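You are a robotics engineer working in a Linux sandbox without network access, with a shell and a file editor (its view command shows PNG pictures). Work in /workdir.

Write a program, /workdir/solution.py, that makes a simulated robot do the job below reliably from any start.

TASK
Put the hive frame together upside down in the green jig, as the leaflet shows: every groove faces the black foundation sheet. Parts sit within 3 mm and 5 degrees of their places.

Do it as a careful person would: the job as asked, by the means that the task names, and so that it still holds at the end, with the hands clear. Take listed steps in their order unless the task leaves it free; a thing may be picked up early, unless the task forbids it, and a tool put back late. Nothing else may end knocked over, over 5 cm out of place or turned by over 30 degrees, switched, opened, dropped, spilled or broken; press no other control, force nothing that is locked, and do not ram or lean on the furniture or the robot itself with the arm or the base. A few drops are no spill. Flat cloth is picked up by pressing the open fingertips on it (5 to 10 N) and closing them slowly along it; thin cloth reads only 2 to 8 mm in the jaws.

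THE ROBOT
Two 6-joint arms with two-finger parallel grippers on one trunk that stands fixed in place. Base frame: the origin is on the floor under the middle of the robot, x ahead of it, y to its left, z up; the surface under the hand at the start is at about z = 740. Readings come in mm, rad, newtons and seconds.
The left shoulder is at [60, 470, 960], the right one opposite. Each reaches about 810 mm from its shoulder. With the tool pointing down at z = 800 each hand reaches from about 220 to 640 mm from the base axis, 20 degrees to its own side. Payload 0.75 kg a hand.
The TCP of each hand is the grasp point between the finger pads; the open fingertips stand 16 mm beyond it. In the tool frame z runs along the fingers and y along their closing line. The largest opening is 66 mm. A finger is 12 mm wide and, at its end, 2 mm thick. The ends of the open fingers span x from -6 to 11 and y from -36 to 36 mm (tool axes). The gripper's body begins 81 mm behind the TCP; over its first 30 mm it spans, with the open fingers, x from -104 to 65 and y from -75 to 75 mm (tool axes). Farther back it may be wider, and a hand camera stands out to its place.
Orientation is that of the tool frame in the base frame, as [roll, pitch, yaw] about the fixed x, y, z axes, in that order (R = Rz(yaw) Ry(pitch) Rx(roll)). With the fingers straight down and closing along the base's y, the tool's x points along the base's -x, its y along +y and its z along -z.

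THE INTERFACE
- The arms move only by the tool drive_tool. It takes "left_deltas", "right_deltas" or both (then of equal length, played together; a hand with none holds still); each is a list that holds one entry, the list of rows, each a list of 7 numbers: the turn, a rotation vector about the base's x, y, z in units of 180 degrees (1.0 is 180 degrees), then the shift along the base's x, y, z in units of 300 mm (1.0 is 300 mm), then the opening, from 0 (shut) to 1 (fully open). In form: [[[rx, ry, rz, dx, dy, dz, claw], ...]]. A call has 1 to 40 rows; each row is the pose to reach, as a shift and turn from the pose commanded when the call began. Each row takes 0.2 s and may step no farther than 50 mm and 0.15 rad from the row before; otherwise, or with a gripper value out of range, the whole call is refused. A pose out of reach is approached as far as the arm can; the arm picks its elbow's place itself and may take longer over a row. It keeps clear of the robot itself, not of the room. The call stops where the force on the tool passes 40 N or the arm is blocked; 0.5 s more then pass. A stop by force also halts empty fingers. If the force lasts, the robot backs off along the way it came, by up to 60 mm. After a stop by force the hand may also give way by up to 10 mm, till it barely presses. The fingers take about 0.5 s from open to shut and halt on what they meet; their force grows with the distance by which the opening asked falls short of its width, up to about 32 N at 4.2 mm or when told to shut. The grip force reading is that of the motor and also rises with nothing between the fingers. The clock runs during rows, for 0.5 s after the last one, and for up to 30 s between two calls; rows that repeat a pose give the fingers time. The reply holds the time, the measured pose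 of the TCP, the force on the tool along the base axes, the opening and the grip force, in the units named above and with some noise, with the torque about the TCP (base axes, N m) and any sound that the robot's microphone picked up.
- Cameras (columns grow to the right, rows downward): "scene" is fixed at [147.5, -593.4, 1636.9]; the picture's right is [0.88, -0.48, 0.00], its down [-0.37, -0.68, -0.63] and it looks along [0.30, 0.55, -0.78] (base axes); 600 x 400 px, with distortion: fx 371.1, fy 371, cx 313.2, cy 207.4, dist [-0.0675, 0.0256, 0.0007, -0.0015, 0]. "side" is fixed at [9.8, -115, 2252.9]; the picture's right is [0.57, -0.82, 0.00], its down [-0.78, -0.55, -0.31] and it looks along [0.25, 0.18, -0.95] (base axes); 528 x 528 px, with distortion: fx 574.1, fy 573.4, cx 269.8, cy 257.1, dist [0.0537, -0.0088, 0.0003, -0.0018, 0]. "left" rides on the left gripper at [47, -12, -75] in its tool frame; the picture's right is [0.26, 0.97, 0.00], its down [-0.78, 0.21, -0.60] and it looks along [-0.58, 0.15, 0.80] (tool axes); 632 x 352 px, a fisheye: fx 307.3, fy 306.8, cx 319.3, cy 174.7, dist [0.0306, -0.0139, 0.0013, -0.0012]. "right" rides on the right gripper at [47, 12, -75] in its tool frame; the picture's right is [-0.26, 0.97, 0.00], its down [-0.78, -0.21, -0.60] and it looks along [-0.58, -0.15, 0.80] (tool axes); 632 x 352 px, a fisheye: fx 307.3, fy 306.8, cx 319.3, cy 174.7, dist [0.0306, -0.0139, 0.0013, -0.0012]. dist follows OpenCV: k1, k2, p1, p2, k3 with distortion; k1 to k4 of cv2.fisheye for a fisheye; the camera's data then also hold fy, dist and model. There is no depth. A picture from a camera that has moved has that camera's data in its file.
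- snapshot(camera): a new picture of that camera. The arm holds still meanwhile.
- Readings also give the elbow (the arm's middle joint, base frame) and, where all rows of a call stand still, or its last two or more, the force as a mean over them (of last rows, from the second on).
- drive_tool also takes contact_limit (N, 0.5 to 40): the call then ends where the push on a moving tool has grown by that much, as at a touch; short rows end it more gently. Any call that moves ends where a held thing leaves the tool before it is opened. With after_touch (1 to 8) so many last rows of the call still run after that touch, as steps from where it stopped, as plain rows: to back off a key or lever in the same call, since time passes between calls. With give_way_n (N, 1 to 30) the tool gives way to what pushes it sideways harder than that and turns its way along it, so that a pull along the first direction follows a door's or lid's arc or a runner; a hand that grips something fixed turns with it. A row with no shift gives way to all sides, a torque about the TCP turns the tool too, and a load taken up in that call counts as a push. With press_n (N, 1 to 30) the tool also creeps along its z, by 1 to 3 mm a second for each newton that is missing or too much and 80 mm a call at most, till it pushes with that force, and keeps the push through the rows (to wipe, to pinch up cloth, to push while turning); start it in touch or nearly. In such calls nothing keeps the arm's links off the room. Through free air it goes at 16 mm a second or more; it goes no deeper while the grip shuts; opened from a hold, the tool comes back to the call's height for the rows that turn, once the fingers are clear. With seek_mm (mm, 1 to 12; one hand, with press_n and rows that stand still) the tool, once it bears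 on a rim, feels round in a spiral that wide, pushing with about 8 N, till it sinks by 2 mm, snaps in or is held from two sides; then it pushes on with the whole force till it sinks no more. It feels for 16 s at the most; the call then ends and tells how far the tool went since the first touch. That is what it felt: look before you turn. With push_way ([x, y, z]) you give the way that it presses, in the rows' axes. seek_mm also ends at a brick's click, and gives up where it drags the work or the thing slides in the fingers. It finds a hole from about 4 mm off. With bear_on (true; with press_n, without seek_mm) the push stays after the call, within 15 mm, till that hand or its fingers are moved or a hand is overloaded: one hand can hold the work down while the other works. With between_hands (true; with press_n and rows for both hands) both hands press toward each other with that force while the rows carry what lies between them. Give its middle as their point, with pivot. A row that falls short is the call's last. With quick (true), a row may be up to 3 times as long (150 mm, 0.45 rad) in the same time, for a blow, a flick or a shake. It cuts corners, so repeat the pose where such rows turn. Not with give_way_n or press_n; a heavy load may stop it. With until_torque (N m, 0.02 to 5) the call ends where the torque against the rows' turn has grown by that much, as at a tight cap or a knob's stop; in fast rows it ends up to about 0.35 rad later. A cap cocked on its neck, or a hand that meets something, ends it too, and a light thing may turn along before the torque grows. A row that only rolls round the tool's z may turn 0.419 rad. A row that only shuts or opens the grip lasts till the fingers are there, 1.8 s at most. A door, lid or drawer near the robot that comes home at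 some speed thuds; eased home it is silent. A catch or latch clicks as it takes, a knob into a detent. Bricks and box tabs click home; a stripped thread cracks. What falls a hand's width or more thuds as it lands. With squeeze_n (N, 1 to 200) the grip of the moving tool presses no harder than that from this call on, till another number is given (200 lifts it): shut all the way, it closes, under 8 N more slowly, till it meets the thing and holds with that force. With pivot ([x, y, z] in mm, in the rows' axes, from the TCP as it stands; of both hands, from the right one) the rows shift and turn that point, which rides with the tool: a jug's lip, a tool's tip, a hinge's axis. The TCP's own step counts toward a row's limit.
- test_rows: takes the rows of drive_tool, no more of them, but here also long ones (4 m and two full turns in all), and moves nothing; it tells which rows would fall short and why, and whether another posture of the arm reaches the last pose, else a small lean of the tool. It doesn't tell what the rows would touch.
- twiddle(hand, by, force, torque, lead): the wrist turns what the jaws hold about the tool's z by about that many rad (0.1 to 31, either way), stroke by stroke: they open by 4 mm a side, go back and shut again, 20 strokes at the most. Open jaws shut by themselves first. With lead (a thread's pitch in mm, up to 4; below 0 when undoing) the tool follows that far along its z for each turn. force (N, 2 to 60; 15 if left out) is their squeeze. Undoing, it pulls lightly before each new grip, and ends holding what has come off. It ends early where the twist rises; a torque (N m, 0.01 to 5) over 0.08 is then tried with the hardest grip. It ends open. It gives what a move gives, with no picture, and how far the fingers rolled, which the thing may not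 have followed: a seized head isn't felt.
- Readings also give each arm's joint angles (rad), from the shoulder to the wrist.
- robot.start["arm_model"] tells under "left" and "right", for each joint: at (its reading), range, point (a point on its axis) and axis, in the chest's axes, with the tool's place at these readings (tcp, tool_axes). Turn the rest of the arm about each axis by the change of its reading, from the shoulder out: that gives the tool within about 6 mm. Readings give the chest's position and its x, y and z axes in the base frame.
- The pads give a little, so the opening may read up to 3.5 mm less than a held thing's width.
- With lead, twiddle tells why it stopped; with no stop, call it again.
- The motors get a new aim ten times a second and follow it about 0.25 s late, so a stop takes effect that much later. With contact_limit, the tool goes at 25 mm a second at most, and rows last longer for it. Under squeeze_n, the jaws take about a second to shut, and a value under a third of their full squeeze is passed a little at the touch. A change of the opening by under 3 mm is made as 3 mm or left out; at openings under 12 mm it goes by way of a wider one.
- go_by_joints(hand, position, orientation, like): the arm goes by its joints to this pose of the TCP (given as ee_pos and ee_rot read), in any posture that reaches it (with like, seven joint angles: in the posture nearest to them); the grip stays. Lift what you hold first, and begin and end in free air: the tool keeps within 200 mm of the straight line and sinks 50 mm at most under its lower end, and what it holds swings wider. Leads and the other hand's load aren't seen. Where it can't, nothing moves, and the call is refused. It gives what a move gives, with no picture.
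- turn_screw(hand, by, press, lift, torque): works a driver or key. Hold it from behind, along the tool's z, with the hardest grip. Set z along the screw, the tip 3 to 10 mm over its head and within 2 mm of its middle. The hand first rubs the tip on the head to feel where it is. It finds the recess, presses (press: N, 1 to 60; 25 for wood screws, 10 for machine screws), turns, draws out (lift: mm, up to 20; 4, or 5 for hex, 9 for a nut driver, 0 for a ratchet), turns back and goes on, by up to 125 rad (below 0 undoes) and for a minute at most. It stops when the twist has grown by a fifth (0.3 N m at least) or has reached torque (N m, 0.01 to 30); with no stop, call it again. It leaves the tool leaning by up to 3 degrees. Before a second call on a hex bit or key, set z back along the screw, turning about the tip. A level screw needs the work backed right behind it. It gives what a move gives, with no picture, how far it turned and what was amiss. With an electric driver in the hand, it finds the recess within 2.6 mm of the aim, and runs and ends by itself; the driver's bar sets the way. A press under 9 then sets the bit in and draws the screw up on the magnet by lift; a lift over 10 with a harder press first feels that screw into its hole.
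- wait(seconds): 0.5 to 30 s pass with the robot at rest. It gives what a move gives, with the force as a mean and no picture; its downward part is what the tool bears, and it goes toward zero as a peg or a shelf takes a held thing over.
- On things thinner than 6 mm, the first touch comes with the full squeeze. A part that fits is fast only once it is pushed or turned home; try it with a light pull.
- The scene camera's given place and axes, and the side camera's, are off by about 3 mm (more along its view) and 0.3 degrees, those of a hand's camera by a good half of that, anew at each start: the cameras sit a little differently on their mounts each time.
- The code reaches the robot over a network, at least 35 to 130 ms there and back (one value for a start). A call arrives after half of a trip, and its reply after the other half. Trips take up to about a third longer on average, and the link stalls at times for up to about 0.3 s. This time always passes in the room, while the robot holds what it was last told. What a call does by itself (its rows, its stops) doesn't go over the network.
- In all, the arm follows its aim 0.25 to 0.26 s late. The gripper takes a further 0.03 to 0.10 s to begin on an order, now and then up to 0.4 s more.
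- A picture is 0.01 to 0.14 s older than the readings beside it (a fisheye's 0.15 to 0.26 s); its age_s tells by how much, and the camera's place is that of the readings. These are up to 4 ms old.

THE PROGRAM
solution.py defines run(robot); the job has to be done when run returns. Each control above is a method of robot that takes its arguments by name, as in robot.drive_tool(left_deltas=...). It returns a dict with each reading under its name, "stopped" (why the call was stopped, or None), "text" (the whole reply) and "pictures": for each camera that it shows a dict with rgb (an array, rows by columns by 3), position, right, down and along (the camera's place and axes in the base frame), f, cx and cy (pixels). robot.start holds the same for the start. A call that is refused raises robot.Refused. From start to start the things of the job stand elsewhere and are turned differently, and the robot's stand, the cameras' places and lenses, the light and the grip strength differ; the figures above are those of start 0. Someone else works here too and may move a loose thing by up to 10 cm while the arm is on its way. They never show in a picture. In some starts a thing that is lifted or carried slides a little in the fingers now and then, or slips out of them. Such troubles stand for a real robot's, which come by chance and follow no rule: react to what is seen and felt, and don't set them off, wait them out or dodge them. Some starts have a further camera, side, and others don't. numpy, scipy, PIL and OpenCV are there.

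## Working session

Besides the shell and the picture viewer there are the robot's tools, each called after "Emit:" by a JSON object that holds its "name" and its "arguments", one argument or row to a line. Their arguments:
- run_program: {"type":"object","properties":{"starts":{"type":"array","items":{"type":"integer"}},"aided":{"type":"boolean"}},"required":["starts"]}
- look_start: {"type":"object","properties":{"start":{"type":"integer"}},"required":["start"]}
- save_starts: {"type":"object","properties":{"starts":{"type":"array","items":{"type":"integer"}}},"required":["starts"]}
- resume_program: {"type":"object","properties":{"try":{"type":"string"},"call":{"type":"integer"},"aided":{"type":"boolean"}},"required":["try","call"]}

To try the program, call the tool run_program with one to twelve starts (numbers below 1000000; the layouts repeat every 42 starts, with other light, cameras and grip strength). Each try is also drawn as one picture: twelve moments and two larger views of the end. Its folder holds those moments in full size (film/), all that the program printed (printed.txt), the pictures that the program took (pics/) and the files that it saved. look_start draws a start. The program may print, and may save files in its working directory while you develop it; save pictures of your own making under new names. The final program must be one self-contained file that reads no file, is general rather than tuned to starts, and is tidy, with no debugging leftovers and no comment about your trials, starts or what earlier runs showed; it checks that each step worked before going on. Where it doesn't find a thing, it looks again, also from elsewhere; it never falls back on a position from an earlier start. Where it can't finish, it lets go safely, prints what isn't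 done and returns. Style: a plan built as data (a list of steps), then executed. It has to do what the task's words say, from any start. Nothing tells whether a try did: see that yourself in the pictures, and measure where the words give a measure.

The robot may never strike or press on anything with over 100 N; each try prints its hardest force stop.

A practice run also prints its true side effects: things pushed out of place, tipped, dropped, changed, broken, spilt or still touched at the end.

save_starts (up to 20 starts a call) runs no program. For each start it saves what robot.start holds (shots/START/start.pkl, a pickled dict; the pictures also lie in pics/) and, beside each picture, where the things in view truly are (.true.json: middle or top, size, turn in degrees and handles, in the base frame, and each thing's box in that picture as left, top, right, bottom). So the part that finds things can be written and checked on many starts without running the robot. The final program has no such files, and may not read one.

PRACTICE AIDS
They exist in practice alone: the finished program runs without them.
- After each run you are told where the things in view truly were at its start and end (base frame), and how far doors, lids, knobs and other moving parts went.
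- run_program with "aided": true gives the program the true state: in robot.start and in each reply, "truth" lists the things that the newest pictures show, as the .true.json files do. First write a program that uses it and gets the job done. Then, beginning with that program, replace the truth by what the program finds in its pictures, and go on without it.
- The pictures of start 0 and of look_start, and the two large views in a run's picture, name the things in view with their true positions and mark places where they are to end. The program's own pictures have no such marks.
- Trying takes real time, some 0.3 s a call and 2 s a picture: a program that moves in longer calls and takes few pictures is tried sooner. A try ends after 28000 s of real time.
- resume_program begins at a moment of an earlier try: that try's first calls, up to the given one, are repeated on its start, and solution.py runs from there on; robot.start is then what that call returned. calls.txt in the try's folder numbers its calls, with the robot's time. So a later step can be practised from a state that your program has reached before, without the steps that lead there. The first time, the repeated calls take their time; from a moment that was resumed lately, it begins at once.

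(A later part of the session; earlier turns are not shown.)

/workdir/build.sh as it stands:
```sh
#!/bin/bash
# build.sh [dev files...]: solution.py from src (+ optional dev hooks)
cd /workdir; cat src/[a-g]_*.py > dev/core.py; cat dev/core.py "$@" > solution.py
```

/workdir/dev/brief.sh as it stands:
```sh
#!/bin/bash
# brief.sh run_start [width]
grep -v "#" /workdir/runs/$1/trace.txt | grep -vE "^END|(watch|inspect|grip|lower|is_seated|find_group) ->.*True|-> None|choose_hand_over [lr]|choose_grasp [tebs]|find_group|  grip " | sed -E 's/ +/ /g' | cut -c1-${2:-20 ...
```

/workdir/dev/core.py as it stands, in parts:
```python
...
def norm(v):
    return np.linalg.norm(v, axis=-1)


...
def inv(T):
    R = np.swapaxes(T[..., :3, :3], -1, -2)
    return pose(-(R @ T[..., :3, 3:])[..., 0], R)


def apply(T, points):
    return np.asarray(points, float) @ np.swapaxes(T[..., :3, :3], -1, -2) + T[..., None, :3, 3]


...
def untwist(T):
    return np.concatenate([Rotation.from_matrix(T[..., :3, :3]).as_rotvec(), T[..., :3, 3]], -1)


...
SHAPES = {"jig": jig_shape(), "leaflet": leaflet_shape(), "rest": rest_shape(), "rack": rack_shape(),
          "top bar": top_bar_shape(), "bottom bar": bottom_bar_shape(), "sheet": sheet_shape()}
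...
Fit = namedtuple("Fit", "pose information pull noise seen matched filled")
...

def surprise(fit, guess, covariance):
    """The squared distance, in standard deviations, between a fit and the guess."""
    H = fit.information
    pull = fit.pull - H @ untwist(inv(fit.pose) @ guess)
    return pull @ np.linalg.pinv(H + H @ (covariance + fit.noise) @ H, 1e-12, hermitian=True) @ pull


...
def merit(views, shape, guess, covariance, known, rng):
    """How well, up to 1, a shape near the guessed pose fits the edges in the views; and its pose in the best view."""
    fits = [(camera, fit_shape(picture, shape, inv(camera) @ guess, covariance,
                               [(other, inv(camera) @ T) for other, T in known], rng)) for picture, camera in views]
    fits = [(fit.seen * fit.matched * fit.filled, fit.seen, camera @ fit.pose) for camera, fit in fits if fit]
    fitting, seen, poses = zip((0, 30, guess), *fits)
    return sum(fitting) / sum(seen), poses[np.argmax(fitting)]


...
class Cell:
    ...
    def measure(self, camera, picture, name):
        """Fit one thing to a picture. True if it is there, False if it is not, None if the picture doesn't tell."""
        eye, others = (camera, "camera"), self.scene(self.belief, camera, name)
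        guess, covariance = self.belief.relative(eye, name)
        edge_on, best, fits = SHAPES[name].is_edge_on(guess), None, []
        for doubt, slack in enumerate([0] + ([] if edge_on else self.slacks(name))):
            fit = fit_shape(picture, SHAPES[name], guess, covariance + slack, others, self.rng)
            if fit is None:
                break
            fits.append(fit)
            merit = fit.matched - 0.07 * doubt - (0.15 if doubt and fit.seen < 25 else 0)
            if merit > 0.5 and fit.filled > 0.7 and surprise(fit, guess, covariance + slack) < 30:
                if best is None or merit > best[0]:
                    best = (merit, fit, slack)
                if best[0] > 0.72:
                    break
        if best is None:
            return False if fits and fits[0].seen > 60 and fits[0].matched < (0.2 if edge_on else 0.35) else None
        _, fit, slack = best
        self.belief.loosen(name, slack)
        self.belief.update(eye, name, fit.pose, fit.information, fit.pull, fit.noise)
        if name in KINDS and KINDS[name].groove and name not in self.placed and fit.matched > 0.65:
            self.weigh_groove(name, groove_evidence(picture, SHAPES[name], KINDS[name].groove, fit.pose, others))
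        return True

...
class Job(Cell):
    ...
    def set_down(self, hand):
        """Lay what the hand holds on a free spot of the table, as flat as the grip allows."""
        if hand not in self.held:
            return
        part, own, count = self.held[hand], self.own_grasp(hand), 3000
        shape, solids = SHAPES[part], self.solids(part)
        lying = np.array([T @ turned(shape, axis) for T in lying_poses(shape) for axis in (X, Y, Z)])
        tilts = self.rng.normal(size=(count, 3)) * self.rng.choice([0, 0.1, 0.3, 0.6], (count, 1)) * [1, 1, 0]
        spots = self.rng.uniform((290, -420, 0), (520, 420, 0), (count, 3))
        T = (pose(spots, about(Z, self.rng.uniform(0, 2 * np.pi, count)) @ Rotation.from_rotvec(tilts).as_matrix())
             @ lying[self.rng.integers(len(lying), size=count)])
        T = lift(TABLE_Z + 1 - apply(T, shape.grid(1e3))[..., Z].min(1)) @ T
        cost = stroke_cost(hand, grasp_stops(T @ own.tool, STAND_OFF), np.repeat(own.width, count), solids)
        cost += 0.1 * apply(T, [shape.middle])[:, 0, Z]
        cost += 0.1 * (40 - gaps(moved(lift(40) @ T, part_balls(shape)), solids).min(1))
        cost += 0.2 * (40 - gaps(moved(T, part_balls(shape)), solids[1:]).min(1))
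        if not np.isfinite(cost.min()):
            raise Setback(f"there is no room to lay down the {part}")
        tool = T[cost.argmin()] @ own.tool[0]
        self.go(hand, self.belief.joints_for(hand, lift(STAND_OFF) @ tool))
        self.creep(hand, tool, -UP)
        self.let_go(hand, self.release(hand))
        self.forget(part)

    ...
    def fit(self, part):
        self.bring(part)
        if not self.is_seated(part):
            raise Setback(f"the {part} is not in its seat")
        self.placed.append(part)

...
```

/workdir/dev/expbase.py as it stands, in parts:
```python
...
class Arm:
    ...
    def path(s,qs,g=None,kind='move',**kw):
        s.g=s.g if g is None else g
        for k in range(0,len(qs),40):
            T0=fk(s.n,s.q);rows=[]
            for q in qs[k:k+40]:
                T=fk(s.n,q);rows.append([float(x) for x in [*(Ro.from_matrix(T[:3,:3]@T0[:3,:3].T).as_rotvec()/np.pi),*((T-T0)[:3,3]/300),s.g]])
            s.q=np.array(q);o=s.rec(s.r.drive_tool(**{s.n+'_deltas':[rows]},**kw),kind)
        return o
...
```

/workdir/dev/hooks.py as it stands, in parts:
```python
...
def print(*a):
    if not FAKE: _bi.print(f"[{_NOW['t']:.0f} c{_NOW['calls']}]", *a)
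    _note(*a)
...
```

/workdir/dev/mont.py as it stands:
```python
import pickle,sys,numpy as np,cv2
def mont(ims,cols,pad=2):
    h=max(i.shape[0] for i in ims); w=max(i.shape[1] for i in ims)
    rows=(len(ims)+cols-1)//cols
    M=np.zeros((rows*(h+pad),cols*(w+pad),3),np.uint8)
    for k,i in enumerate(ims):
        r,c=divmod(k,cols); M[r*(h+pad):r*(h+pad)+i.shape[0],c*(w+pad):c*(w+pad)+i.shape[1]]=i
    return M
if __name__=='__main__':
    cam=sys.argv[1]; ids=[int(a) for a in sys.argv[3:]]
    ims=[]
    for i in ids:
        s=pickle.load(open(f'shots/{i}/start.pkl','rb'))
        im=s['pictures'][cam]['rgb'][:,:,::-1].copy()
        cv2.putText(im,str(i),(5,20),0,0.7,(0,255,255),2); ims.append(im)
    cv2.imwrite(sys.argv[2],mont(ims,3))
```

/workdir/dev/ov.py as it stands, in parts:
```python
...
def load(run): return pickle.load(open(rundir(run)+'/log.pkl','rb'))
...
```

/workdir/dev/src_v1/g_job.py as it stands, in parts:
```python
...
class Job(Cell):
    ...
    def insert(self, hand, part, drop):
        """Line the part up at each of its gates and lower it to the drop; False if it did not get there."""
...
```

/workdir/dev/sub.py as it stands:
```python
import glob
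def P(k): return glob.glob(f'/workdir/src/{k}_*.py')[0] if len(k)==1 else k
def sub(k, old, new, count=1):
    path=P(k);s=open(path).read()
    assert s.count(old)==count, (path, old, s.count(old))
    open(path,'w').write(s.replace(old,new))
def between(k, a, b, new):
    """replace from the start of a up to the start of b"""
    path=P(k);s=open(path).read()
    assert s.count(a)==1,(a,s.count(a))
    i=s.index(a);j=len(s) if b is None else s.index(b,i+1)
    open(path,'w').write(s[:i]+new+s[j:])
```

```bash
cd /workdir; awk '/c40[0-9]\]|c41[0-9]\]|c42[0-9]\]|c43[0-9]\]|Trying to slide/' runs/041_start661/trace.txt | sed -E 's/ +/ /g' | grep -v " jig: " | cut -c1-230 | head -60; echo; dev/brief.sh 041_start749 420 | awk '/c2[2-9][0-9]\]|c3[0-2][0-9]\]|Trying/'
```

```text
[ 942.3 c400] #101 right end bar A: True n64 m0.99 f0.99 s1 moved [ 0.1 -0.3 0.2] g22.0
[ 942.3 c400] #101 right end bar B: True n77 m0.87 f1.00 s2 moved [-0.6 -0.2 -0.3] g12.8
[ 942.3 c400] #101 right sheet: True n110 m0.92 f0.99 s0 moved [-0.3 -0.1 0.1] g1.0
[ 949.1 c402] #102 right top bar: True n131 m0.99 f1.00 s1 moved [ 0.1 -0.1 0. ] g14.6
[ 949.1 c402] #102 right end bar A: True n94 m0.98 f0.99 s0 moved [-0.1 -0.1 0.1] g22.0
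[ 949.1 c402] #102 right end bar B: True n150 m0.84 f1.00 s2 moved [-0.1 -0.1 -0.1] g12.8
[ 949.1 c402] #102 right sheet: True n87 m0.86 f0.99 s1 moved [-0.2 0.5 -0.3] g1.0
[ 949.1 c402] watch -> True (2.3s cpu)
[ 949.1 c402] height sheet
[ 949.1 c402] height -> 33.9 (0.0s cpu)
[ 949.1 c402] lower -> True (2.9s cpu)
[ 949.1 c402] height sheet
[ 949.1 c402] height -> 33.9 (0.0s cpu)
[ 949.1 c402] let_go left 2.8
[ 953.3 c405] #103 left end bar A: True n25 m0.97 f1.00 s0 moved [ 0.1 0.4 -0.2] g22.0
[ 953.3 c405] #103 left end bar B: True n109 m0.60 f0.81 s1 | n106 m0.62 f0.82 s0 moved [0.3 0.3 0.1] g12.8
[ 953.3 c405] #103 left sheet: None n32 m0.21 f0.67 s1 moved [0. 0. 0.] g1.0
[ 953.3 c405] watch right sheet 0.5 3
[ 962.7 c407] #104 right top bar: True n57 m0.63 f0.84 s0 | n41 m0.79 f0.94 s0 moved [ 0.3 0.1 -0.3] g14.6
[ 962.7 c407] #104 right end bar A: True n144 m0.73 f0.87 s0 moved [-0.1 0.1 0. ] g22.0
[ 962.7 c407] #104 right end bar B: True n112 m0.83 f1.00 s1 moved [ 0.3 -0.2 0.2] g12.8
[ 962.7 c407] #104 right sheet: None n60 m0.32 f0.49 s0 moved [0. 0. 0.] g1.0
[ 966.8 c409] #105 right top bar: True n73 m0.92 f1.00 s1 moved [-0.2 0.2 -0. ] g14.6
[ 966.8 c409] #105 right end bar A: True n135 m0.86 f1.00 s0 moved [-0.1 0. 0. ] g22.0
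[ 966.8 c409] #105 right end bar B: True n105 m0.96 f1.00 s0 moved [ 0.1 -0. -0.1] g12.8
[ 966.8 c409] #105 right sheet: False n75 m0.04 f0.33 s0 moved [0. 0. 0.] g1.0
[ 976.2 c411] #106 right top bar: True n70 m0.93 f1.00 s0 moved [ 0.2 -0.1 0.1] g14.6
[ 976.2 c411] #106 right end bar A: True n74 m0.87 f1.00 s0 moved [-0. -0. 0.] g22.0
[ 976.2 c411] #106 right end bar B: True n98 m0.92 f1.00 s1 moved [-0.1 -0. 0.1] g12.8
[ 976.2 c411] #106 right sheet: None n52 m0.28 f0.22 s0 moved [0. 0. 0.] g1.0
[ 976.2 c411] watch -> False (3.5s cpu)
Trying to slide in the sheet: the sheet was not seen in its seat.
[ 976.2 c411] locate sheet
[ 976.2 c411] inspect left sheet
[ 982.5 c414] #107 left top bar: True n136 m0.97 f1.00 s0 moved [-0.1 -0. -0. ] g14.6
[ 982.5 c414] #107 left end bar A: True n84 m0.95 f1.00 s0 moved [ 0. 0. -0.] g22.0
[ 982.5 c414] #107 left end bar B: True n91 m0.93 f0.99 s1 moved [-0.1 0.1 0. ] g12.8
[ 982.5 c414] #107 left sheet: True n63 m0.83 f1.00 s0 moved [ 0.3 -0.1 0.8] g1.0
[ 986.6 c416] #108 left top bar: True n136 m0.48 f0.77 s0 | n66 m0.96 f0.95 s0 moved [ 0.5 -0.8 0.1] g14.6
[ 986.6 c416] #108 left end bar A: True n54 m0.88 f1.00 s1 moved [ 0.1 -0.2 0.2] g22.0
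[ 986.6 c416] #108 left end bar B: True n96 m0.73 f0.89 s0 moved [ 0. 0. -0.] g12.8
[ 986.6 c416] #108 left sheet: True n67 m0.88 f0.75 s0 moved [-0.1 0.1 -0.1] g1.0
[ 986.6 c416] inspect -> True (1.0s cpu)
[ 986.6 c416] seated? sheet True [ 0.2 0.2 -0.7] 0.2 deg
[ 986.6 c416] seated? sheet True [ 0.2 0.2 -0.7] 0.2 deg
[ 986.6 c416] locate bottom bar
[ 986.6 c416] inspect right bottom bar
[ 990.8 c418] #109 right end bar B: True n16 m0.94 f1.00 s0 moved [ 0. -0.1 -0. ] g12.8
[ 990.8 c418] #109 right bottom bar: True n165 m1.00 f1.00 s0 moved [ 0.2 -0.4 0.2] g3.4
[ 990.8 c418] #109 right rest: True n138 m0.84 f0.99 s0 moved [ 0.4 -0.2 -0. ] g1.0
[ 990.8 c418] inspect -> True (0.5s cpu)
[ 990.8 c418] choose_grasp bottom bar
[ 990.8 c418] choose_grasp -> (right, G(p=[34. -0. 12.] z=[-0.5 0. -0.9] x=[-0.9 0. 0.5] w=25.2 c=0.29)) (2.5s cpu)
[ 990.8 c418] close_in right bottom bar G(p=[34. -0. 12.] z=[-0.5 0. -0.9] x=[-0.9 0. 0.5] w=25.2 c=0.29) 0.0
[1003.0 c421] #110 right bottom bar: True n105 m1.00 f1.00 s0 moved [-0. -0.2 0.1] g3.8
[1003.0 c421] #110 right rest: True n101 m0.93 f0.99 s1 moved [-0.1 -0.3 0. ] g1.0
[1023.3 c431] creep right True q3 1.10 turn [-0. -0.2 -0.1] (5.9 -21.1 38) (3.9 -18.4 32) (7.4 -14.0 29) (5.8 -12.4 25) (4.7 -10.4 21) (3.7 -8.9 16) (2.7 -5.6 11) (0.7 -3.4 5) (0.3 -0.6 0)
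[1023.3 c431] grip right bottom bar 25.2 0.0
[1024.9 c432] grip -> True (0.0s cpu)
[1026.9 c434] #111 right rest: True n57 m0.86 f0.97 s1 moved [0.5 2. 0.3] g1.0

[ 519.7 c222] creep right True q3 0.65 turn [ 0.3 -0. 0. ] (-0.4 -0.6 20) (-0.8 0.1 14) (1.3 1.4 14) (1.3 0.3 10) (-0.2 0.6 4) (0.5 -0.4 2) (0.4 -0.0 2) (0.5 0.5 2) (-0.7 0.9 -3)
[ 556.8 c241] creep right False q3 0.70 turn [-0. -0.9 0. ] (-0.6 -0.5 43) (2.7 0.3 43) (0.6 -0.5 39) (0.2 0.2 36) (-1.0 -0.5 30) (0.8 0.1 28) (0.1 -0.3 24) (-0.3 0.2 18) (-0.9 -0.1 12) (2.9 0.2 11) (3.2 0.2 11) (1.9 -0.8 11) (0.8 -0.7 11) (0.7 -0.7 11)
[ 556.8 c242] watch left end bar B 1.0 2
[ 562.5 c245] height end bar B
[ 562.5 c245] height -> 10.8 (0.0s cpu)
[ 562.5 c245] stir right
[ 577.4 c250] creep right False q3 0.69 turn [ 0.2 -1. 0.3] (0.8 -0.1 10) (1.7 0.4 10) (2.1 0.5 11) (1.7 0.2 10)
[ 577.4 c251] watch left end bar B 1.0 2
[ 585.9 c254] height end bar B
[ 585.9 c254] height -> 12.7 (0.0s cpu)
[ 585.9 c254] stir right
[ 601.3 c259] creep right False q3 0.67 turn [ 0.1 -1.4 0.3] (2.0 -0.8 12) (2.0 -0.5 12) (2.0 0.5 12) (3.3 0.7 12)
[ 601.3 c260] watch left end bar B 1.0 2
[ 619.4 c265] height end bar B
[ 619.4 c265] height -> 12.4 (0.0s cpu)
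[ 619.4 c265] stir right
[ 625.3 c266] lower -> False (4.5s cpu)
Trying to stand the right end bar on it: the end bar B did not go in.
[ 628.3 c267] lift_clear right end bar B
[ 628.3 c267] inspect left end bar B
[ 641.0 c270] put right end bar B Way(c=1.15 s=0 roll=0.00 drop=0)
[ 641.0 c270] park left
[ 648.9 c273] watch left end bar B 0.5 4
[ 667.4 c281] lower right end bar B Way(c=1.08 s=0 roll=0.00 drop=0)
[ 679.1 c287] creep right True q3 0.59 turn [ 0.1 -0. 0.1] (0.3 0.1 20) (0.4 0.5 16) (-0.1 -0.4 12) (0.3 -1.0 5) (1.5 0.5 7) (-0.4 0.3 -1)
[ 715.8 c306] creep right True q3 0.65 turn [-0.2 -0.2 0.2] (0.6 -0.4 49) (0.2 -1.4 43) (0.8 -0.4 39) (1.0 -0.7 35) (0.7 -0.7 32) (0.2 -0.2 30) (1.0 0.1 26) (-1.8 -0.2 20) (1.4 0.2 16) (-0.7 0.1 11) (-0.5 0.0 7) (-0.5 0.1 3) (1.4 0.7 4) (-1.0 -0.3 0)
[ 715.8 c307] watch left end bar B 1.0 2
[ 723.0 c309] height end bar B
[ 723.0 c309] height -> 0.7 (0.0s cpu)
[ 723.0 c309] height end bar B
[ 723.0 c309] height -> 0.7 (0.0s cpu)
[ 723.0 c309] let_go right 9.7
[ 728.0 c312] watch left end bar B 0.5 3
[ 734.6 c315] seated? end bar B True [-0.5 0.2 0.3] 0.7 deg
[ 734.6 c315] locate sheet
[ 734.6 c315] inspect left sheet
[ 740.2 c317] choose_grasp -> (left, G(p=[-90. -0. 111.] z=[1. 0. 0.] x=[ 0. 0. -1.] w=3.0 c=1.08)) (2.1s cpu)
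[ 740.2 c317] close_in left sheet G(p=[-90. -0. 111.] z=[1. 0. 0.] x=[ 0. 0. -1.] w=3.0 c=1.08) 0.0
[ 770.3 c329] creep left True q3 1.86 turn [-0.1 0.1 -0.4] (-26.9 35.8 -0) (-22.9 31.2 1) (-19.5 26.9 2) (-16.3 21.8 1) (-12.6 16.9 0) (-7.7 12.3 1) (-4.1 7.5 -1) (-1.9 1.9 -1) (-0.9 -0.7 -1)
```

```bash
cd /workdir; python3 dev/ov.py 41_661 a.png 1 3 46 47 48 48r 49 50 104 105 106 104r 105r 106r; python3 - <<'EOF'
import pickle
M=pickle.load(open('/workdir/runs/041_start661/mov.pkl','rb'))
for m in M:
    tr=m.get('truth') or m.get('read',{}).get('truth')
    if tr and 160<=m['call']<=200:
        print(m['call'],m['name'],[(t['name'],t.get('middle'),t.get('turn') or t.get('turned'),t.get('size'), t.get('tilt')) for t in tr if 'end bar' in t['name'] and t.get('middle',[0,0])[1]<200])
print([t for t in tr if 'end bar' in t['name']][:1] if tr else '')
EOF
```

```text
160 drive_tool [('frame end bar', None, None, [35.0, 10.0, 159.0], 0), ('frame end bar', None, None, [35.0, 10.0, 159.0], 0)]
161 drive_tool [('frame end bar', None, None, [35.0, 10.0, 159.0], 0), ('frame end bar', None, None, [35.0, 10.0, 159.0], 0)]
162 drive_tool [('frame end bar', None, None, [35.0, 10.0, 159.0], 0), ('frame end bar', None, None, [35.0, 10.0, 159.0], 0)]
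163 drive_tool [('frame end bar', None, None, [35.0, 10.0, 159.0], 0), ('frame end bar', None, None, [35.0, 10.0, 159.0], 0)]
164 snapshot [('frame end bar', None, None, [35.0, 10.0, 159.0], 0), ('frame end bar', None, None, [35.0, 10.0, 159.0], 0)]
165 drive_tool [('frame end bar', None, None, [35.0, 10.0, 159.0], 0), ('frame end bar', None, None, [35.0, 10.0, 159.0], 0)]
166 snapshot [('frame end bar', None, None, [35.0, 10.0, 159.0], 0), ('frame end bar', None, None, [35.0, 10.0, 159.0], 0)]
167 drive_tool [('frame end bar', None, None, [35.0, 10.0, 159.0], 0), ('frame end bar', None, None, [35.0, 10.0, 159.0], 0)]
168 snapshot [('frame end bar', None, None, [35.0, 10.0, 159.0], 0), ('frame end bar', None, None, [35.0, 10.0, 159.0], 0)]
169 drive_tool [('frame end bar', None, None, [35.0, 10.0, 159.0], 0), ('frame end bar', None, None, [35.0, 10.0, 159.0], 0)]
170 drive_tool [('frame end bar', None, None, [35.0, 10.0, 159.0], 0), ('frame end bar', None, None, [35.0, 10.0, 159.0], 0)]
171 snapshot [('frame end bar', None, None, [35.0, 10.0, 159.0], 0), ('frame end bar', None, None, [35.0, 10.0, 159.0], 0)]
172 drive_tool [('frame end bar', None, None, [35.0, 10.0, 159.0], 0), ('frame end bar', None, None, [35.0, 10.0, 159.0], 0)]
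173 snapshot [('frame end bar', None, None, [35.0, 10.0, 159.0], 0), ('frame end bar', None, None, [35.0, 10.0, 159.0], 0)]
174 drive_tool [('frame end bar', None, None, [35.0, 10.0, 159.0], 0), ('frame end bar', None, None, [35.0, 10.0, 159.0], 0)]
175 snapshot [('frame end bar', None, None, [35.0, 10.0, 159.0], 0), ('frame end bar', None, None, [35.0, 10.0, 159.0], 0)]
176 drive_tool [('frame end bar', None, None, [35.0, 10.0, 159.0], 0), ('frame end bar', None, None, [35.0, 10.0, 159.0], 0)]
177 drive_tool [('frame end bar', None, None, [35.0, 10.0, 159.0], 0), ('frame end bar', None, None, [35.0, 10.0, 159.0], 0)]
178 snapshot [('frame end bar', None, None, [35.0, 10.0, 159.0], 0), ('frame end bar', None, None, [35.0, 10.0, 159.0], 0)]
179 drive_tool [('frame end bar', None, None, [35.0, 10.0, 159.0], 0), ('frame end bar', None, None, [35.0, 10.0, 159.0], 0)]
180 drive_tool [('frame end bar', None, None, [35.0, 10.0, 159.0], 0), ('frame end bar', None, None, [35.0, 10.0, 159.0], 0)]
181 snapshot [('frame end bar', None, None, [35.0, 10.0, 159.0], 0), ('frame end bar', None, None, [35.0, 10.0, 159.0], 0)]
182 drive_tool [('frame end bar', None, None, [35.0, 10.0, 159.0], 0), ('frame end bar', None, None, [35.0, 10.0, 159.0], 0)]
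183 drive_tool [('frame end bar', None, None, [35.0, 10.0, 159.0], 0), ('frame end bar', None, None, [35.0, 10.0, 159.0], 0)]
184 drive_tool [('frame end bar', None, None, [35.0, 10.0, 159.0], 0), ('frame end bar', None, None, [35.0, 10.0, 159.0], 0)]
185 snapshot [('frame end bar', None, None, [35.0, 10.0, 159.0], 0), ('frame end bar', None, None, [35.0, 10.0, 159.0], 0)]
186 drive_tool [('frame end bar', None, None, [35.0, 10.0, 159.0], 0), ('frame end bar', None, None, [35.0, 10.0, 159.0], 0)]
187 drive_tool [('frame end bar', None, None, [35.0, 10.0, 159.0], 0), ('frame end bar', None, None, [35.0, 10.0, 159.0], 0)]
188 drive_tool [('frame end bar', None, None, [35.0, 10.0, 159.0], 0), ('frame end bar', None, None, [35.0, 10.0, 159.0], 0)]
189 drive_tool [('frame end bar', None, None, [35.0, 10.0, 159.0], 0), ('frame end bar', None, None, [35.0, 10.0, 159.0], 0)]
190 drive_tool [('frame end bar', None, None, [35.0, 10.0, 159.0], 0), ('frame end bar', None, None, [35.0, 10.0, 159.0], 0)]
191 drive_tool [('frame end bar', None, None, [35.0, 10.0, 159.0], 0), ('frame end bar', None, None, [35.0, 10.0, 159.0], 0)]
192 drive_tool [('frame end bar', None, None, [35.0, 10.0, 159.0], 0), ('frame end bar', None, None, [35.0, 10.0, 159.0], 0)]
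193 drive_tool [('frame end bar', None, None, [35.0, 10.0, 159.0], 0), ('frame end bar', None, None, [35.0, 10.0, 159.0], 0)]
194 drive_tool [('frame end bar', None, None, [35.0, 10.0, 159.0], 0), ('frame end bar', None, None, [35.0, 10.0, 159.0], 0)]
195 drive_tool [('frame end bar', None, None, [35.0, 10.0, 159.0], 0), ('frame end bar', None, None, [35.0, 10.0, 159.0], 0)]
196 drive_tool [('frame end bar', None, None, [35.0, 10.0, 159.0], 0), ('frame end bar', None, None, [35.0, 10.0, 159.0], 0)]
197 drive_tool [('frame end bar', None, None, [35.0, 10.0, 159.0], 0), ('frame end bar', None, None, [35.0, 10.0, 159.0], 0)]
198 drive_tool [('frame end bar', None, None, [35.0, 10.0, 159.0], 2), ('frame end bar', None, None, [35.0, 10.0, 159.0], 0)]
199 snapshot [('frame end bar', None, None, [35.0, 10.0, 159.0], 2), ('frame end bar', None, None, [35.0, 10.0, 159.0], 0)]
200 drive_tool [('frame end bar', None, None, [35.0, 10.0, 159.0], 2), ('frame end bar', None, None, [35.0, 10.0, 159.0], 0)]
[{'name': 'frame end bar', 'centre': [590.0, 128.0, 835.0], 'size': [35.0, 10.0, 159.0], 'yaw': 1.0, 'tilt': 0, 'foot_top_z': [755.0, 914.0]}]
```

View /workdir/view/a.png

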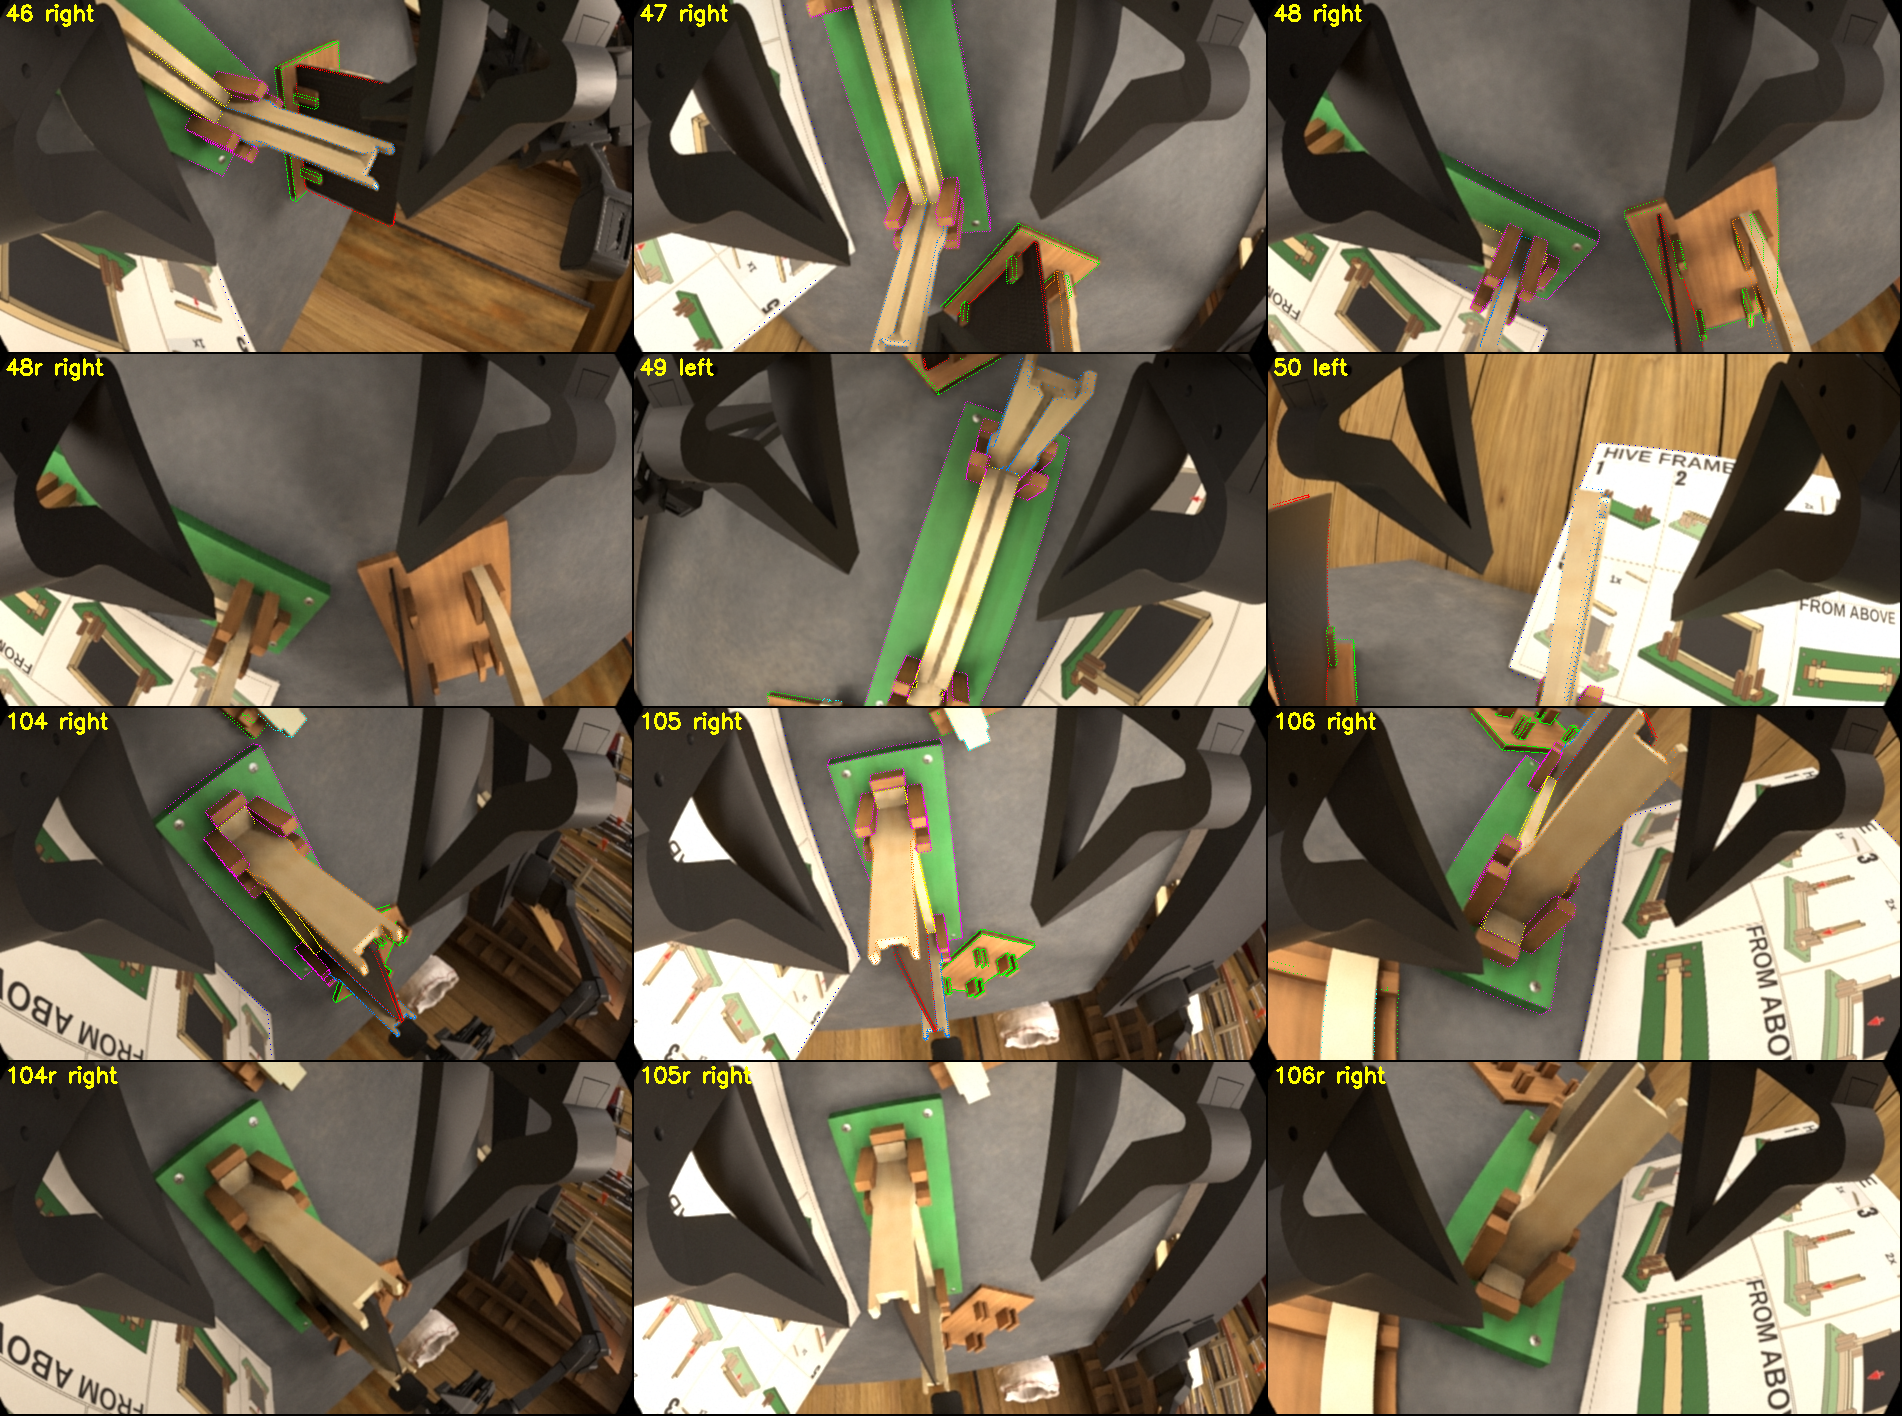

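```bash
cd /workdir; cat > dev/q4.py <<'EOF'
import sys,pickle,glob;sys.path.insert(0,'/workdir/dev')
from core import *
np.set_printoptions(precision=1,suppress=True,linewidth=200)
n=0;tot=0
for d in sorted(glob.glob('/workdir/runs/0[34][0179]_start*')):
    if int(d.split('/')[-1][:3])<37: continue
    try: L=pickle.load(open(d+'/log.pkl','rb'))
    except Exception: continue
    for i,e in enumerate(L):
        for name,r,fs in e['fits']:
            fs=[(Fit(*f[0]),f[1]) for f in fs if f]
            tot+=1
            best=None;rep=None
            for k,(f,s) in enumerate(fs):
                m=f.matched-0.07*k-(0.15 if k and f.seen<25 else 0)
                if m>0.5 and f.filled>0.7 and s<30:
                    if best is None: best=(m,f,k)
                    elif m>best[0]: rep=best;best=(m,f,k)
            if rep:
                a,b=rep[1],best[1]
                mid=[SHAPES[name].middle]
                dd=norm(apply(a.pose,mid)-apply(b.pose,mid))[0]; da=np.degrees(norm(untwist(inv(a.pose)@b.pose)[:3]))
                n+=1
                print(d[-12:],i,e['cam'],name,'held' if name in e['held'].values() else '',f"{rep[2]}: n{a.seen:.0f} m{a.matched:.2f} -> {best[2]}: n{b.seen:.0f} m{b.matched:.2f} ratio {b.seen*b.matched/a.seen/a.matched:.2f} d {dd:.1f}mm {da:.1f}deg")
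print(n,tot)
EOF
python3 dev/q4.py > /tmp/q4.txt; tail -1 /tmp/q4.txt; awk '{for(i=1;i<=NF;i++) if($i=="ratio") print $(i+1), $0}' /tmp/q4.txt | sort -n | cut -d' ' -f2- | head -70
```

```text
253 19287
041_start667 47 right end bar A  0: n129 m0.70 -> 1: n71 m0.79 ratio 0.62 d 0.3mm 0.3deg
040_start653 91 right top bar  0: n84 m0.55 -> 1: n35 m0.87 ratio 0.64 d 0.2mm 0.1deg
040_start656 94 left top bar  0: n107 m0.59 -> 1: n52 m0.78 ratio 0.65 d 0.0mm 0.2deg
037_start630 32 left end bar B  0: n72 m0.57 -> 2: n35 m0.78 ratio 0.66 d 0.8mm 2.1deg
041_start678 79 right end bar A  0: n84 m0.69 -> 1: n49 m0.82 ratio 0.68 d 0.0mm 0.2deg
040_start656 85 right end bar A  0: n74 m0.54 -> 1: n37 m0.74 ratio 0.69 d 0.1mm 0.1deg
037_start662 95 right top bar  0: n92 m0.67 -> 1: n44 m0.97 ratio 0.71 d 0.2mm 0.1deg
041_start660 96 right top bar  0: n110 m0.53 -> 1: n47 m0.88 ratio 0.72 d 0.1mm 0.2deg
041_start678 33 left end bar B  0: n54 m0.61 -> 2: n25 m1.00 ratio 0.75 d 0.5mm 1.9deg
041_start661 48 right end bar A  0: n74 m0.59 -> 2: n44 m0.76 ratio 0.77 d 2.4mm 6.5deg
039_start642 98 right top bar  0: n99 m0.58 -> 1: n48 m0.93 ratio 0.78 d 0.0mm 0.1deg
041_start666 99 left top bar  0: n101 m0.60 -> 1: n64 m0.74 ratio 0.78 d 0.0mm 0.0deg
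037_start664 83 right top bar  0: n76 m0.62 -> 1: n39 m0.96 ratio 0.79 d 0.6mm 0.1deg
040_start647 100 left top bar  0: n100 m0.55 -> 1: n50 m0.88 ratio 0.79 d 0.4mm 0.2deg
037_start664 57 left end bar A  0: n84 m0.64 -> 1: n50 m0.87 ratio 0.80 d 0.9mm 2.2deg
037_start670 97 left top bar  0: n126 m0.66 -> 1: n74 m0.90 ratio 0.80 d 0.1mm 0.1deg
039_start636 84 right sheet  0: n129 m0.71 -> 1: n92 m0.79 ratio 0.80 d 5.3mm 6.4deg
037_start665 100 right end bar A  0: n93 m0.68 -> 1: n58 m0.88 ratio 0.81 d 0.5mm 0.5deg
039_start644 83 right end bar A  0: n107 m0.61 -> 1: n76 m0.71 ratio 0.82 d 0.5mm 0.4deg
040_start647 94 left end bar B  0: n80 m0.66 -> 1: n52 m0.82 ratio 0.82 d 1.6mm 1.1deg
039_start642 100 right top bar  0: n100 m0.61 -> 1: n52 m0.98 ratio 0.83 d 0.0mm 0.2deg
040_start647 72 right end bar A  0: n136 m0.68 -> 1: n101 m0.76 ratio 0.83 d 0.1mm 0.1deg
041_start666 94 left top bar  0: n83 m0.66 -> 1: n54 m0.84 ratio 0.83 d 0.1mm 0.2deg
041_start678 90 left end bar B  0: n70 m0.60 -> 1: n48 m0.73 ratio 0.84 d 0.1mm 0.1deg
039_start641 92 right top bar  0: n55 m0.52 -> 1: n27 m0.90 ratio 0.85 d 0.0mm 0.1deg
037_start670 90 left end bar B  0: n99 m0.61 -> 1: n63 m0.83 ratio 0.86 d 0.3mm 0.2deg
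039_start636 105 right end bar B  0: n100 m0.72 -> 1: n73 m0.85 ratio 0.86 d 1.6mm 0.2deg
039_start641 34 left rack  0: n38 m0.70 -> 2: n27 m0.86 ratio 0.86 d 1.2mm 0.7deg
040_start658 93 left end bar B  0: n76 m0.62 -> 1: n51 m0.80 ratio 0.86 d 0.6mm 0.4deg
041_start659 82 right end bar B  0: n82 m0.57 -> 1: n47 m0.86 ratio 0.86 d 0.8mm 0.3deg
041_start666 84 left end bar B  0: n115 m0.63 -> 1: n83 m0.76 ratio 0.86 d 0.4mm 0.3deg
037_start634 33 left end bar B  1: n36 m0.58 -> 2: n21 m0.89 ratio 0.87 d 4.1mm 2.4deg
039_start646 109 left end bar B  0: n23 m0.51 -> 1: n12 m0.84 ratio 0.87 d 2.8mm 0.1deg
040_start653 98 right top bar  0: n129 m0.54 -> 1: n72 m0.85 ratio 0.87 d 0.3mm 0.1deg
041_start663 88 right end bar A  0: n75 m0.69 -> 1: n58 m0.79 ratio 0.88 d 0.4mm 0.1deg
041_start678 90 left top bar  0: n106 m0.59 -> 1: n62 m0.89 ratio 0.88 d 0.5mm 0.1deg
037_start634 91 right end bar A  0: n47 m0.59 -> 1: n31 m0.80 ratio 0.89 d 0.5mm 0.2deg
037_start668 71 left rack  0: n248 m0.71 -> 1: n161 m0.98 ratio 0.89 d 0.1mm 0.2deg
040_start655 110 left end bar B  0: n91 m0.66 -> 1: n62 m0.87 ratio 0.89 d 0.6mm 0.9deg
041_start661 104 right top bar  0: n57 m0.63 -> 1: n41 m0.79 ratio 0.89 d 0.2mm 0.0deg
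041_start667 98 left top bar  0: n102 m0.58 -> 1: n61 m0.85 ratio 0.89 d 0.1mm 0.1deg
040_start655 102 right end bar A  0: n90 m0.53 -> 1: n52 m0.81 ratio 0.90 d 0.4mm 0.1deg
041_start678 80 left end bar B  0: n97 m0.64 -> 1: n71 m0.79 ratio 0.90 d 1.0mm 0.3deg
037_start631 107 left top bar  0: n59 m0.56 -> 1: n33 m0.92 ratio 0.91 d 0.2mm 0.1deg
037_start662 84 right top bar  0: n72 m0.57 -> 1: n53 m0.72 ratio 0.91 d 0.2mm 0.0deg
039_start641 92 right end bar A  0: n83 m0.67 -> 1: n61 m0.84 ratio 0.91 d 0.5mm 0.7deg
040_start654 93 right top bar  0: n72 m0.70 -> 1: n57 m0.79 ratio 0.91 d 0.6mm 0.3deg
039_start646 115 right end bar A  0: n66 m0.60 -> 1: n47 m0.78 ratio 0.92 d 0.2mm 0.2deg
041_start661 127 right top bar  0: n128 m0.50 -> 1: n64 m0.92 ratio 0.92 d 0.2mm 0.1deg
041_start671 98 left end bar B  0: n83 m0.65 -> 1: n57 m0.87 ratio 0.92 d 0.6mm 0.2deg
039_start637 86 right end bar A  0: n115 m0.60 -> 1: n86 m0.74 ratio 0.93 d 0.8mm 0.7deg
039_start637 86 right top bar  0: n68 m0.56 -> 1: n38 m0.93 ratio 0.93 d 1.7mm 0.2deg
039_start645 93 left end bar B  0: n61 m0.66 -> 1: n42 m0.89 ratio 0.93 d 0.1mm 0.3deg
039_start639 77 left end bar B  0: n106 m0.72 -> 1: n80 m0.90 ratio 0.94 d 0.6mm 0.5deg
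040_start647 86 right top bar  0: n97 m0.52 -> 1: n52 m0.91 ratio 0.94 d 0.1mm 0.1deg
040_start651 82 right end bar B  0: n123 m0.68 -> 1: n101 m0.78 ratio 0.94 d 0.6mm 0.1deg
040_start658 97 left end bar B  0: n37 m0.54 -> 1: n22 m0.88 ratio 0.94 d 0.3mm 0.0deg
041_start707 85 right top bar  0: n68 m0.52 -> 1: n54 m0.61 ratio 0.94 d 0.1mm 0.1deg
037_start665 94 right end bar A  0: n86 m0.52 -> 1: n68 m0.62 ratio 0.95 d 0.4mm 0.1deg
039_start637 97 right end bar A  0: n68 m0.53 -> 1: n45 m0.77 ratio 0.95 d 0.6mm 0.3deg
040_start651 80 left end bar B  0: n64 m0.64 -> 1: n49 m0.78 ratio 0.95 d 1.0mm 0.3deg
037_start633 109 right end bar A  0: n150 m0.62 -> 1: n119 m0.75 ratio 0.96 d 0.1mm 1.0deg
041_start659 99 left end bar B  0: n86 m0.60 -> 1: n68 m0.73 ratio 0.96 d 0.8mm 0.2deg
041_start661 127 right end bar A  0: n98 m0.51 -> 1: n79 m0.60 ratio 0.96 d 1.0mm 0.4deg
039_start639 95 left end bar B  0: n62 m0.62 -> 1: n43 m0.85 ratio 0.97 d 0.6mm 0.4deg
039_start668 50 left sheet  0: n30 m0.64 -> 1: n26 m0.72 ratio 0.97 d 0.1mm 0.0deg
040_start658 87 left end bar B  0: n82 m0.60 -> 1: n54 m0.89 ratio 0.97 d 0.8mm 0.4deg
041_start667 79 left end bar B  0: n109 m0.72 -> 1: n87 m0.88 ratio 0.97 d 1.0mm 0.8deg
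039_start636 120 left top bar  0: n66 m0.55 -> 1: n39 m0.91 ratio 0.98 d 0.2mm 0.1deg
041_start661 116 right bottom bar held 1: n71 m0.75 -> 3: n54 m0.96 ratio 0.98 d 9.3mm 3.1deg
```

```bash
cd /workdir; python3 - <<'EOF'
import sys;sys.path.insert(0,'/workdir/dev')
from sub import *
sub('c','''def surprise(fit, guess, covariance):''','''def explained(fit):
    """The length of the picture's edges that a fit accounts for."""
    return fit.seen * fit.matched


def surprise(fit, guess, covariance):''')
sub('c','[(fit.seen * fit.matched * fit.filled, fit.seen,','[(explained(fit) * fit.filled, fit.seen,')
sub('f','''            merit = fit.matched - 0.07 * doubt - (0.15 if doubt and fit.seen < 25 else 0)
            if merit > 0.5 and fit.filled > 0.7 and surprise(fit, guess, covariance + slack) < 30:
                if best is None or merit > best[0]:
                    best = (merit, fit, slack)
''','''            score = fit.matched - 0.07 * doubt - (0.15 if doubt and fit.seen < 25 else 0)
            if score > 0.5 and fit.filled > 0.7 and surprise(fit, guess, covariance + slack) < 30:
                if best is None or (score > best[0] and explained(fit) > 0.95 * explained(best[1])):
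                    best = (score, fit, slack)
''')
sub('g','self.rng.uniform((290, -420, 0), (520, 420, 0), (count, 3))','self.rng.uniform((290, -300, 0), (520, 300, 0), (count, 3))')
EOF
./build.sh dev/hooks.py; awk 'length>120' dev/core.py; grep -h "left the .* hand" runs/*/printed.txt | sed -E 's/.*: the (.*) left the.*/\1/' | sort | uniq -c; echo; grep -l "left the .* hand" runs/*/printed.txt | while read f; do echo "$f: $(grep "left the .* hand" $f | sed -E 's/^\[([0-9]+).*: the (.*) left the.*/\1 \2/' | tr '\n' ';')"; done | cut -c1-150; ls runs | wc -l
```

```text
      9 bottom bar
      4 end bar A
     10 end bar B
     14 sheet
     38 top bar

runs/019_start18/printed.txt: 112 top bar;
runs/020_start10/printed.txt: 692 bottom bar;
runs/020_start11/printed.txt: 630 sheet;
runs/020_start30/printed.txt: 70 top bar;
runs/021_start14/printed.txt: 306 end bar B;680 bottom bar;
runs/021_start15/printed.txt: 219 end bar A;
runs/021_start17/printed.txt: 620 sheet;
runs/021_start21/printed.txt: 532 end bar B;
runs/021_start22/printed.txt: 97 top bar;619 end bar B;1169 bottom bar;
runs/021_start24/printed.txt: 258 end bar A;
runs/021_start25/printed.txt: 87 top bar;614 sheet;
runs/021_start26/printed.txt: 79 top bar;326 end bar A;902 bottom bar;
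runs/021_start27/printed.txt: 91 top bar;
runs/021_start42/printed.txt: 83 top bar;409 end bar B;
runs/022_start15/printed.txt: 95 top bar;
runs/022_start17/printed.txt: 575 end bar B;905 sheet;
runs/022_start21/printed.txt: 98 top bar;483 end bar B;784 sheet;1034 bottom bar;
runs/022_start24/printed.txt: 85 top bar;962 sheet;
runs/022_start25/printed.txt: 76 top bar;1034 end bar B;1347 sheet;1668 bottom bar;
runs/022_start27/printed.txt: 756 sheet;
runs/022_start42/printed.txt: 748 bottom bar;
runs/022_start43/printed.txt: 83 top bar;579 end bar B;
runs/022_start44/printed.txt: 90 top bar;723 end bar B;
runs/022_start45/printed.txt: 232 end bar A;
runs/024_start61/printed.txt: 99 top bar;811 sheet;
runs/024_start68/printed.txt: 843 bottom bar;
runs/026_start142/printed.txt: 94 top bar;
runs/028_start32/printed.txt: Trying to slide in the sheet: the sheet left the left hand.;
runs/028_start34/printed.txt: Trying to slide in the sheet: the sheet left the left hand.;
runs/028_start35/printed.txt: Trying to lay in the top bar: the top bar left the right hand.;Trying to lay in the top bar: the top bar left the right 
runs/028_start40/printed.txt: Trying to lay in the top bar: the top bar left the right hand.;Trying to lay in the top bar: the top bar left the right 
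runs/032_start119/printed.txt: 530 top bar;
runs/032_start245/printed.txt: 301 top bar;
runs/032_start77/printed.txt: 334 top bar;
runs/033_start119/printed.txt: 365 top bar;744 top bar;1423 top bar;
runs/033_start203/printed.txt: 538 top bar;
runs/033_start245/printed.txt: 287 top bar;
runs/033_start77/printed.txt: 655 top bar;
runs/034_start119/printed.txt: 78 top bar;464 top bar;
runs/034_start329/printed.txt: 934 end bar B;
runs/035_start35/printed.txt: 92 top bar;
runs/036_start100/printed.txt: 621 sheet;
runs/037_start631/printed.txt: 695 bottom bar;
runs/037_start633/printed.txt: 79 top bar;
runs/039_start636/printed.txt: 852 sheet;
runs/039_start643/printed.txt: 89 top bar;234 top bar;
runs/039_start646/printed.txt: 76 top bar;
runs/040_start655/printed.txt: 92 top bar;208 top bar;
runs/041_start660/printed.txt: 113 top bar;
221
```

```bash
cd /workdir; for r in 019_start18 020_start10 020_start11 020_start30 024_start61 024_start68 026_start142 034_start119 035_start35 036_start100 037_start631 037_start633 039_start636 039_start643 039_start646 040_start655 041_start660; do python3 - $r <<'EOF'
import sys,pickle,os
r=sys.argv[1];p=f'/workdir/runs/{r}/mov.pkl'
if not os.path.exists(p): print(r,'no log');sys.exit()
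M=[m for m in pickle.load(open(p,'rb')) if 'read' in m]
for i,m in enumerate(M):
    if m['read']['stopped'] and 'left the tool' in m['read']['stopped']:
        h='left' if 'left hand' in m['read']['stopped'] else 'right'
        j=i
        while j>0 and not (h+'_deltas' in M[j]['args'] and M[j]['args'][h+'_deltas'][0][-1][-1]>0): j-=1
        g=M[j+1]['read']
        import numpy as np
        print(r,'t',round(m['read']['t']),h,'moves since grip',i-j-1,'dt %.1f'%(m['read']['t']-g['t']),'shift',(np.array(m['read'][h+'_ee_pos'])-g[h+'_ee_pos']).round(0),'open',g[h+'_opening'],m['read']['stopped'][:18],len(m['args'][h+'_deltas'][0]) if h+'_deltas' in m['args'] else '-')
EOF
done
```

```text
019_start18 t 112 right moves since grip 2 dt 5.3 shift [-47. 102.  54.] open 26.2 stopped in row 6 ( 25
020_start10 t 692 right moves since grip 1 dt 2.6 shift [-0. -0. 40.] open 23.8 stopped in row 8 ( 8
020_start11 t 630 left moves since grip 21 dt 59.4 shift [ -72. -299.  112.] open 1.9 stopped in row 7 ( 7
020_start30 t 70 right moves since grip 1 dt 2.2 shift [-0.  0. 33.] open 26.2 stopped in row 6 ( 8
024_start61 t 99 right moves since grip 5 dt 24.2 shift [20.  4. 67.] open 26.4 stopped in row 5 ( 40
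024_start68 t 843 right moves since grip 1 dt 2.4 shift [-0. -0. 38.] open 23.8 stopped in row 7 ( 8
026_start142 t 94 right moves since grip 1 dt 2.4 shift [ 1.  0. 36.] open 26.6 stopped in row 7 ( 8
034_start119 t 78 right moves since grip 4 dt 16.7 shift [-42. 114.  92.] open 26.5 stopped in row 9 ( 19
034_start119 t 464 left moves since grip 1 dt 2.3 shift [ 0. -0. 40.] open 26.5 stopped in row 7 ( 7
035_start35 t 92 right moves since grip 1 dt 2.4 shift [ 2.  0. 40.] open 26.2 stopped in row 8 ( 8
036_start100 t 621 left moves since grip 1 dt 2.7 shift [-1.  0. 48.] open 1.8 stopped in row 9 ( 9
037_start631 t 695 right moves since grip 1 dt 2.4 shift [-1. -1. 37.] open 24.1 stopped in row 7 ( 8
037_start633 t 79 right moves since grip 1 dt 2.4 shift [-1.  0. 41.] open 26.3 stopped in row 7 ( 7
039_start636 t 852 right moves since grip 1 dt 2.4 shift [ 0. -0. 46.] open 2.2 stopped in row 8 ( 26
039_start643 t 89 right moves since grip 1 dt 2.4 shift [-1. -0. 40.] open 26.4 stopped in row 8 ( 8
039_start643 t 234 right moves since grip 5 dt 21.8 shift [ 9. 13. 80.] open 26.4 stopped in row 6 ( 21
039_start646 t 76 right moves since grip 1 dt 2.7 shift [-0.  0. 39.] open 26.4 stopped in row 8 ( 8
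040_start655 t 92 right moves since grip 1 dt 2.4 shift [ 1.  0. 38.] open 26.3 stopped in row 7 ( 8
040_start655 t 208 right moves since grip 1 dt 2.4 shift [ 0. -0. 40.] open 26.3 stopped in row 8 ( 8
041_start660 t 113 right moves since grip 4 dt 25.0 shift [-2. 67. 95.] open 26.2 stopped in row 8 ( 20
```

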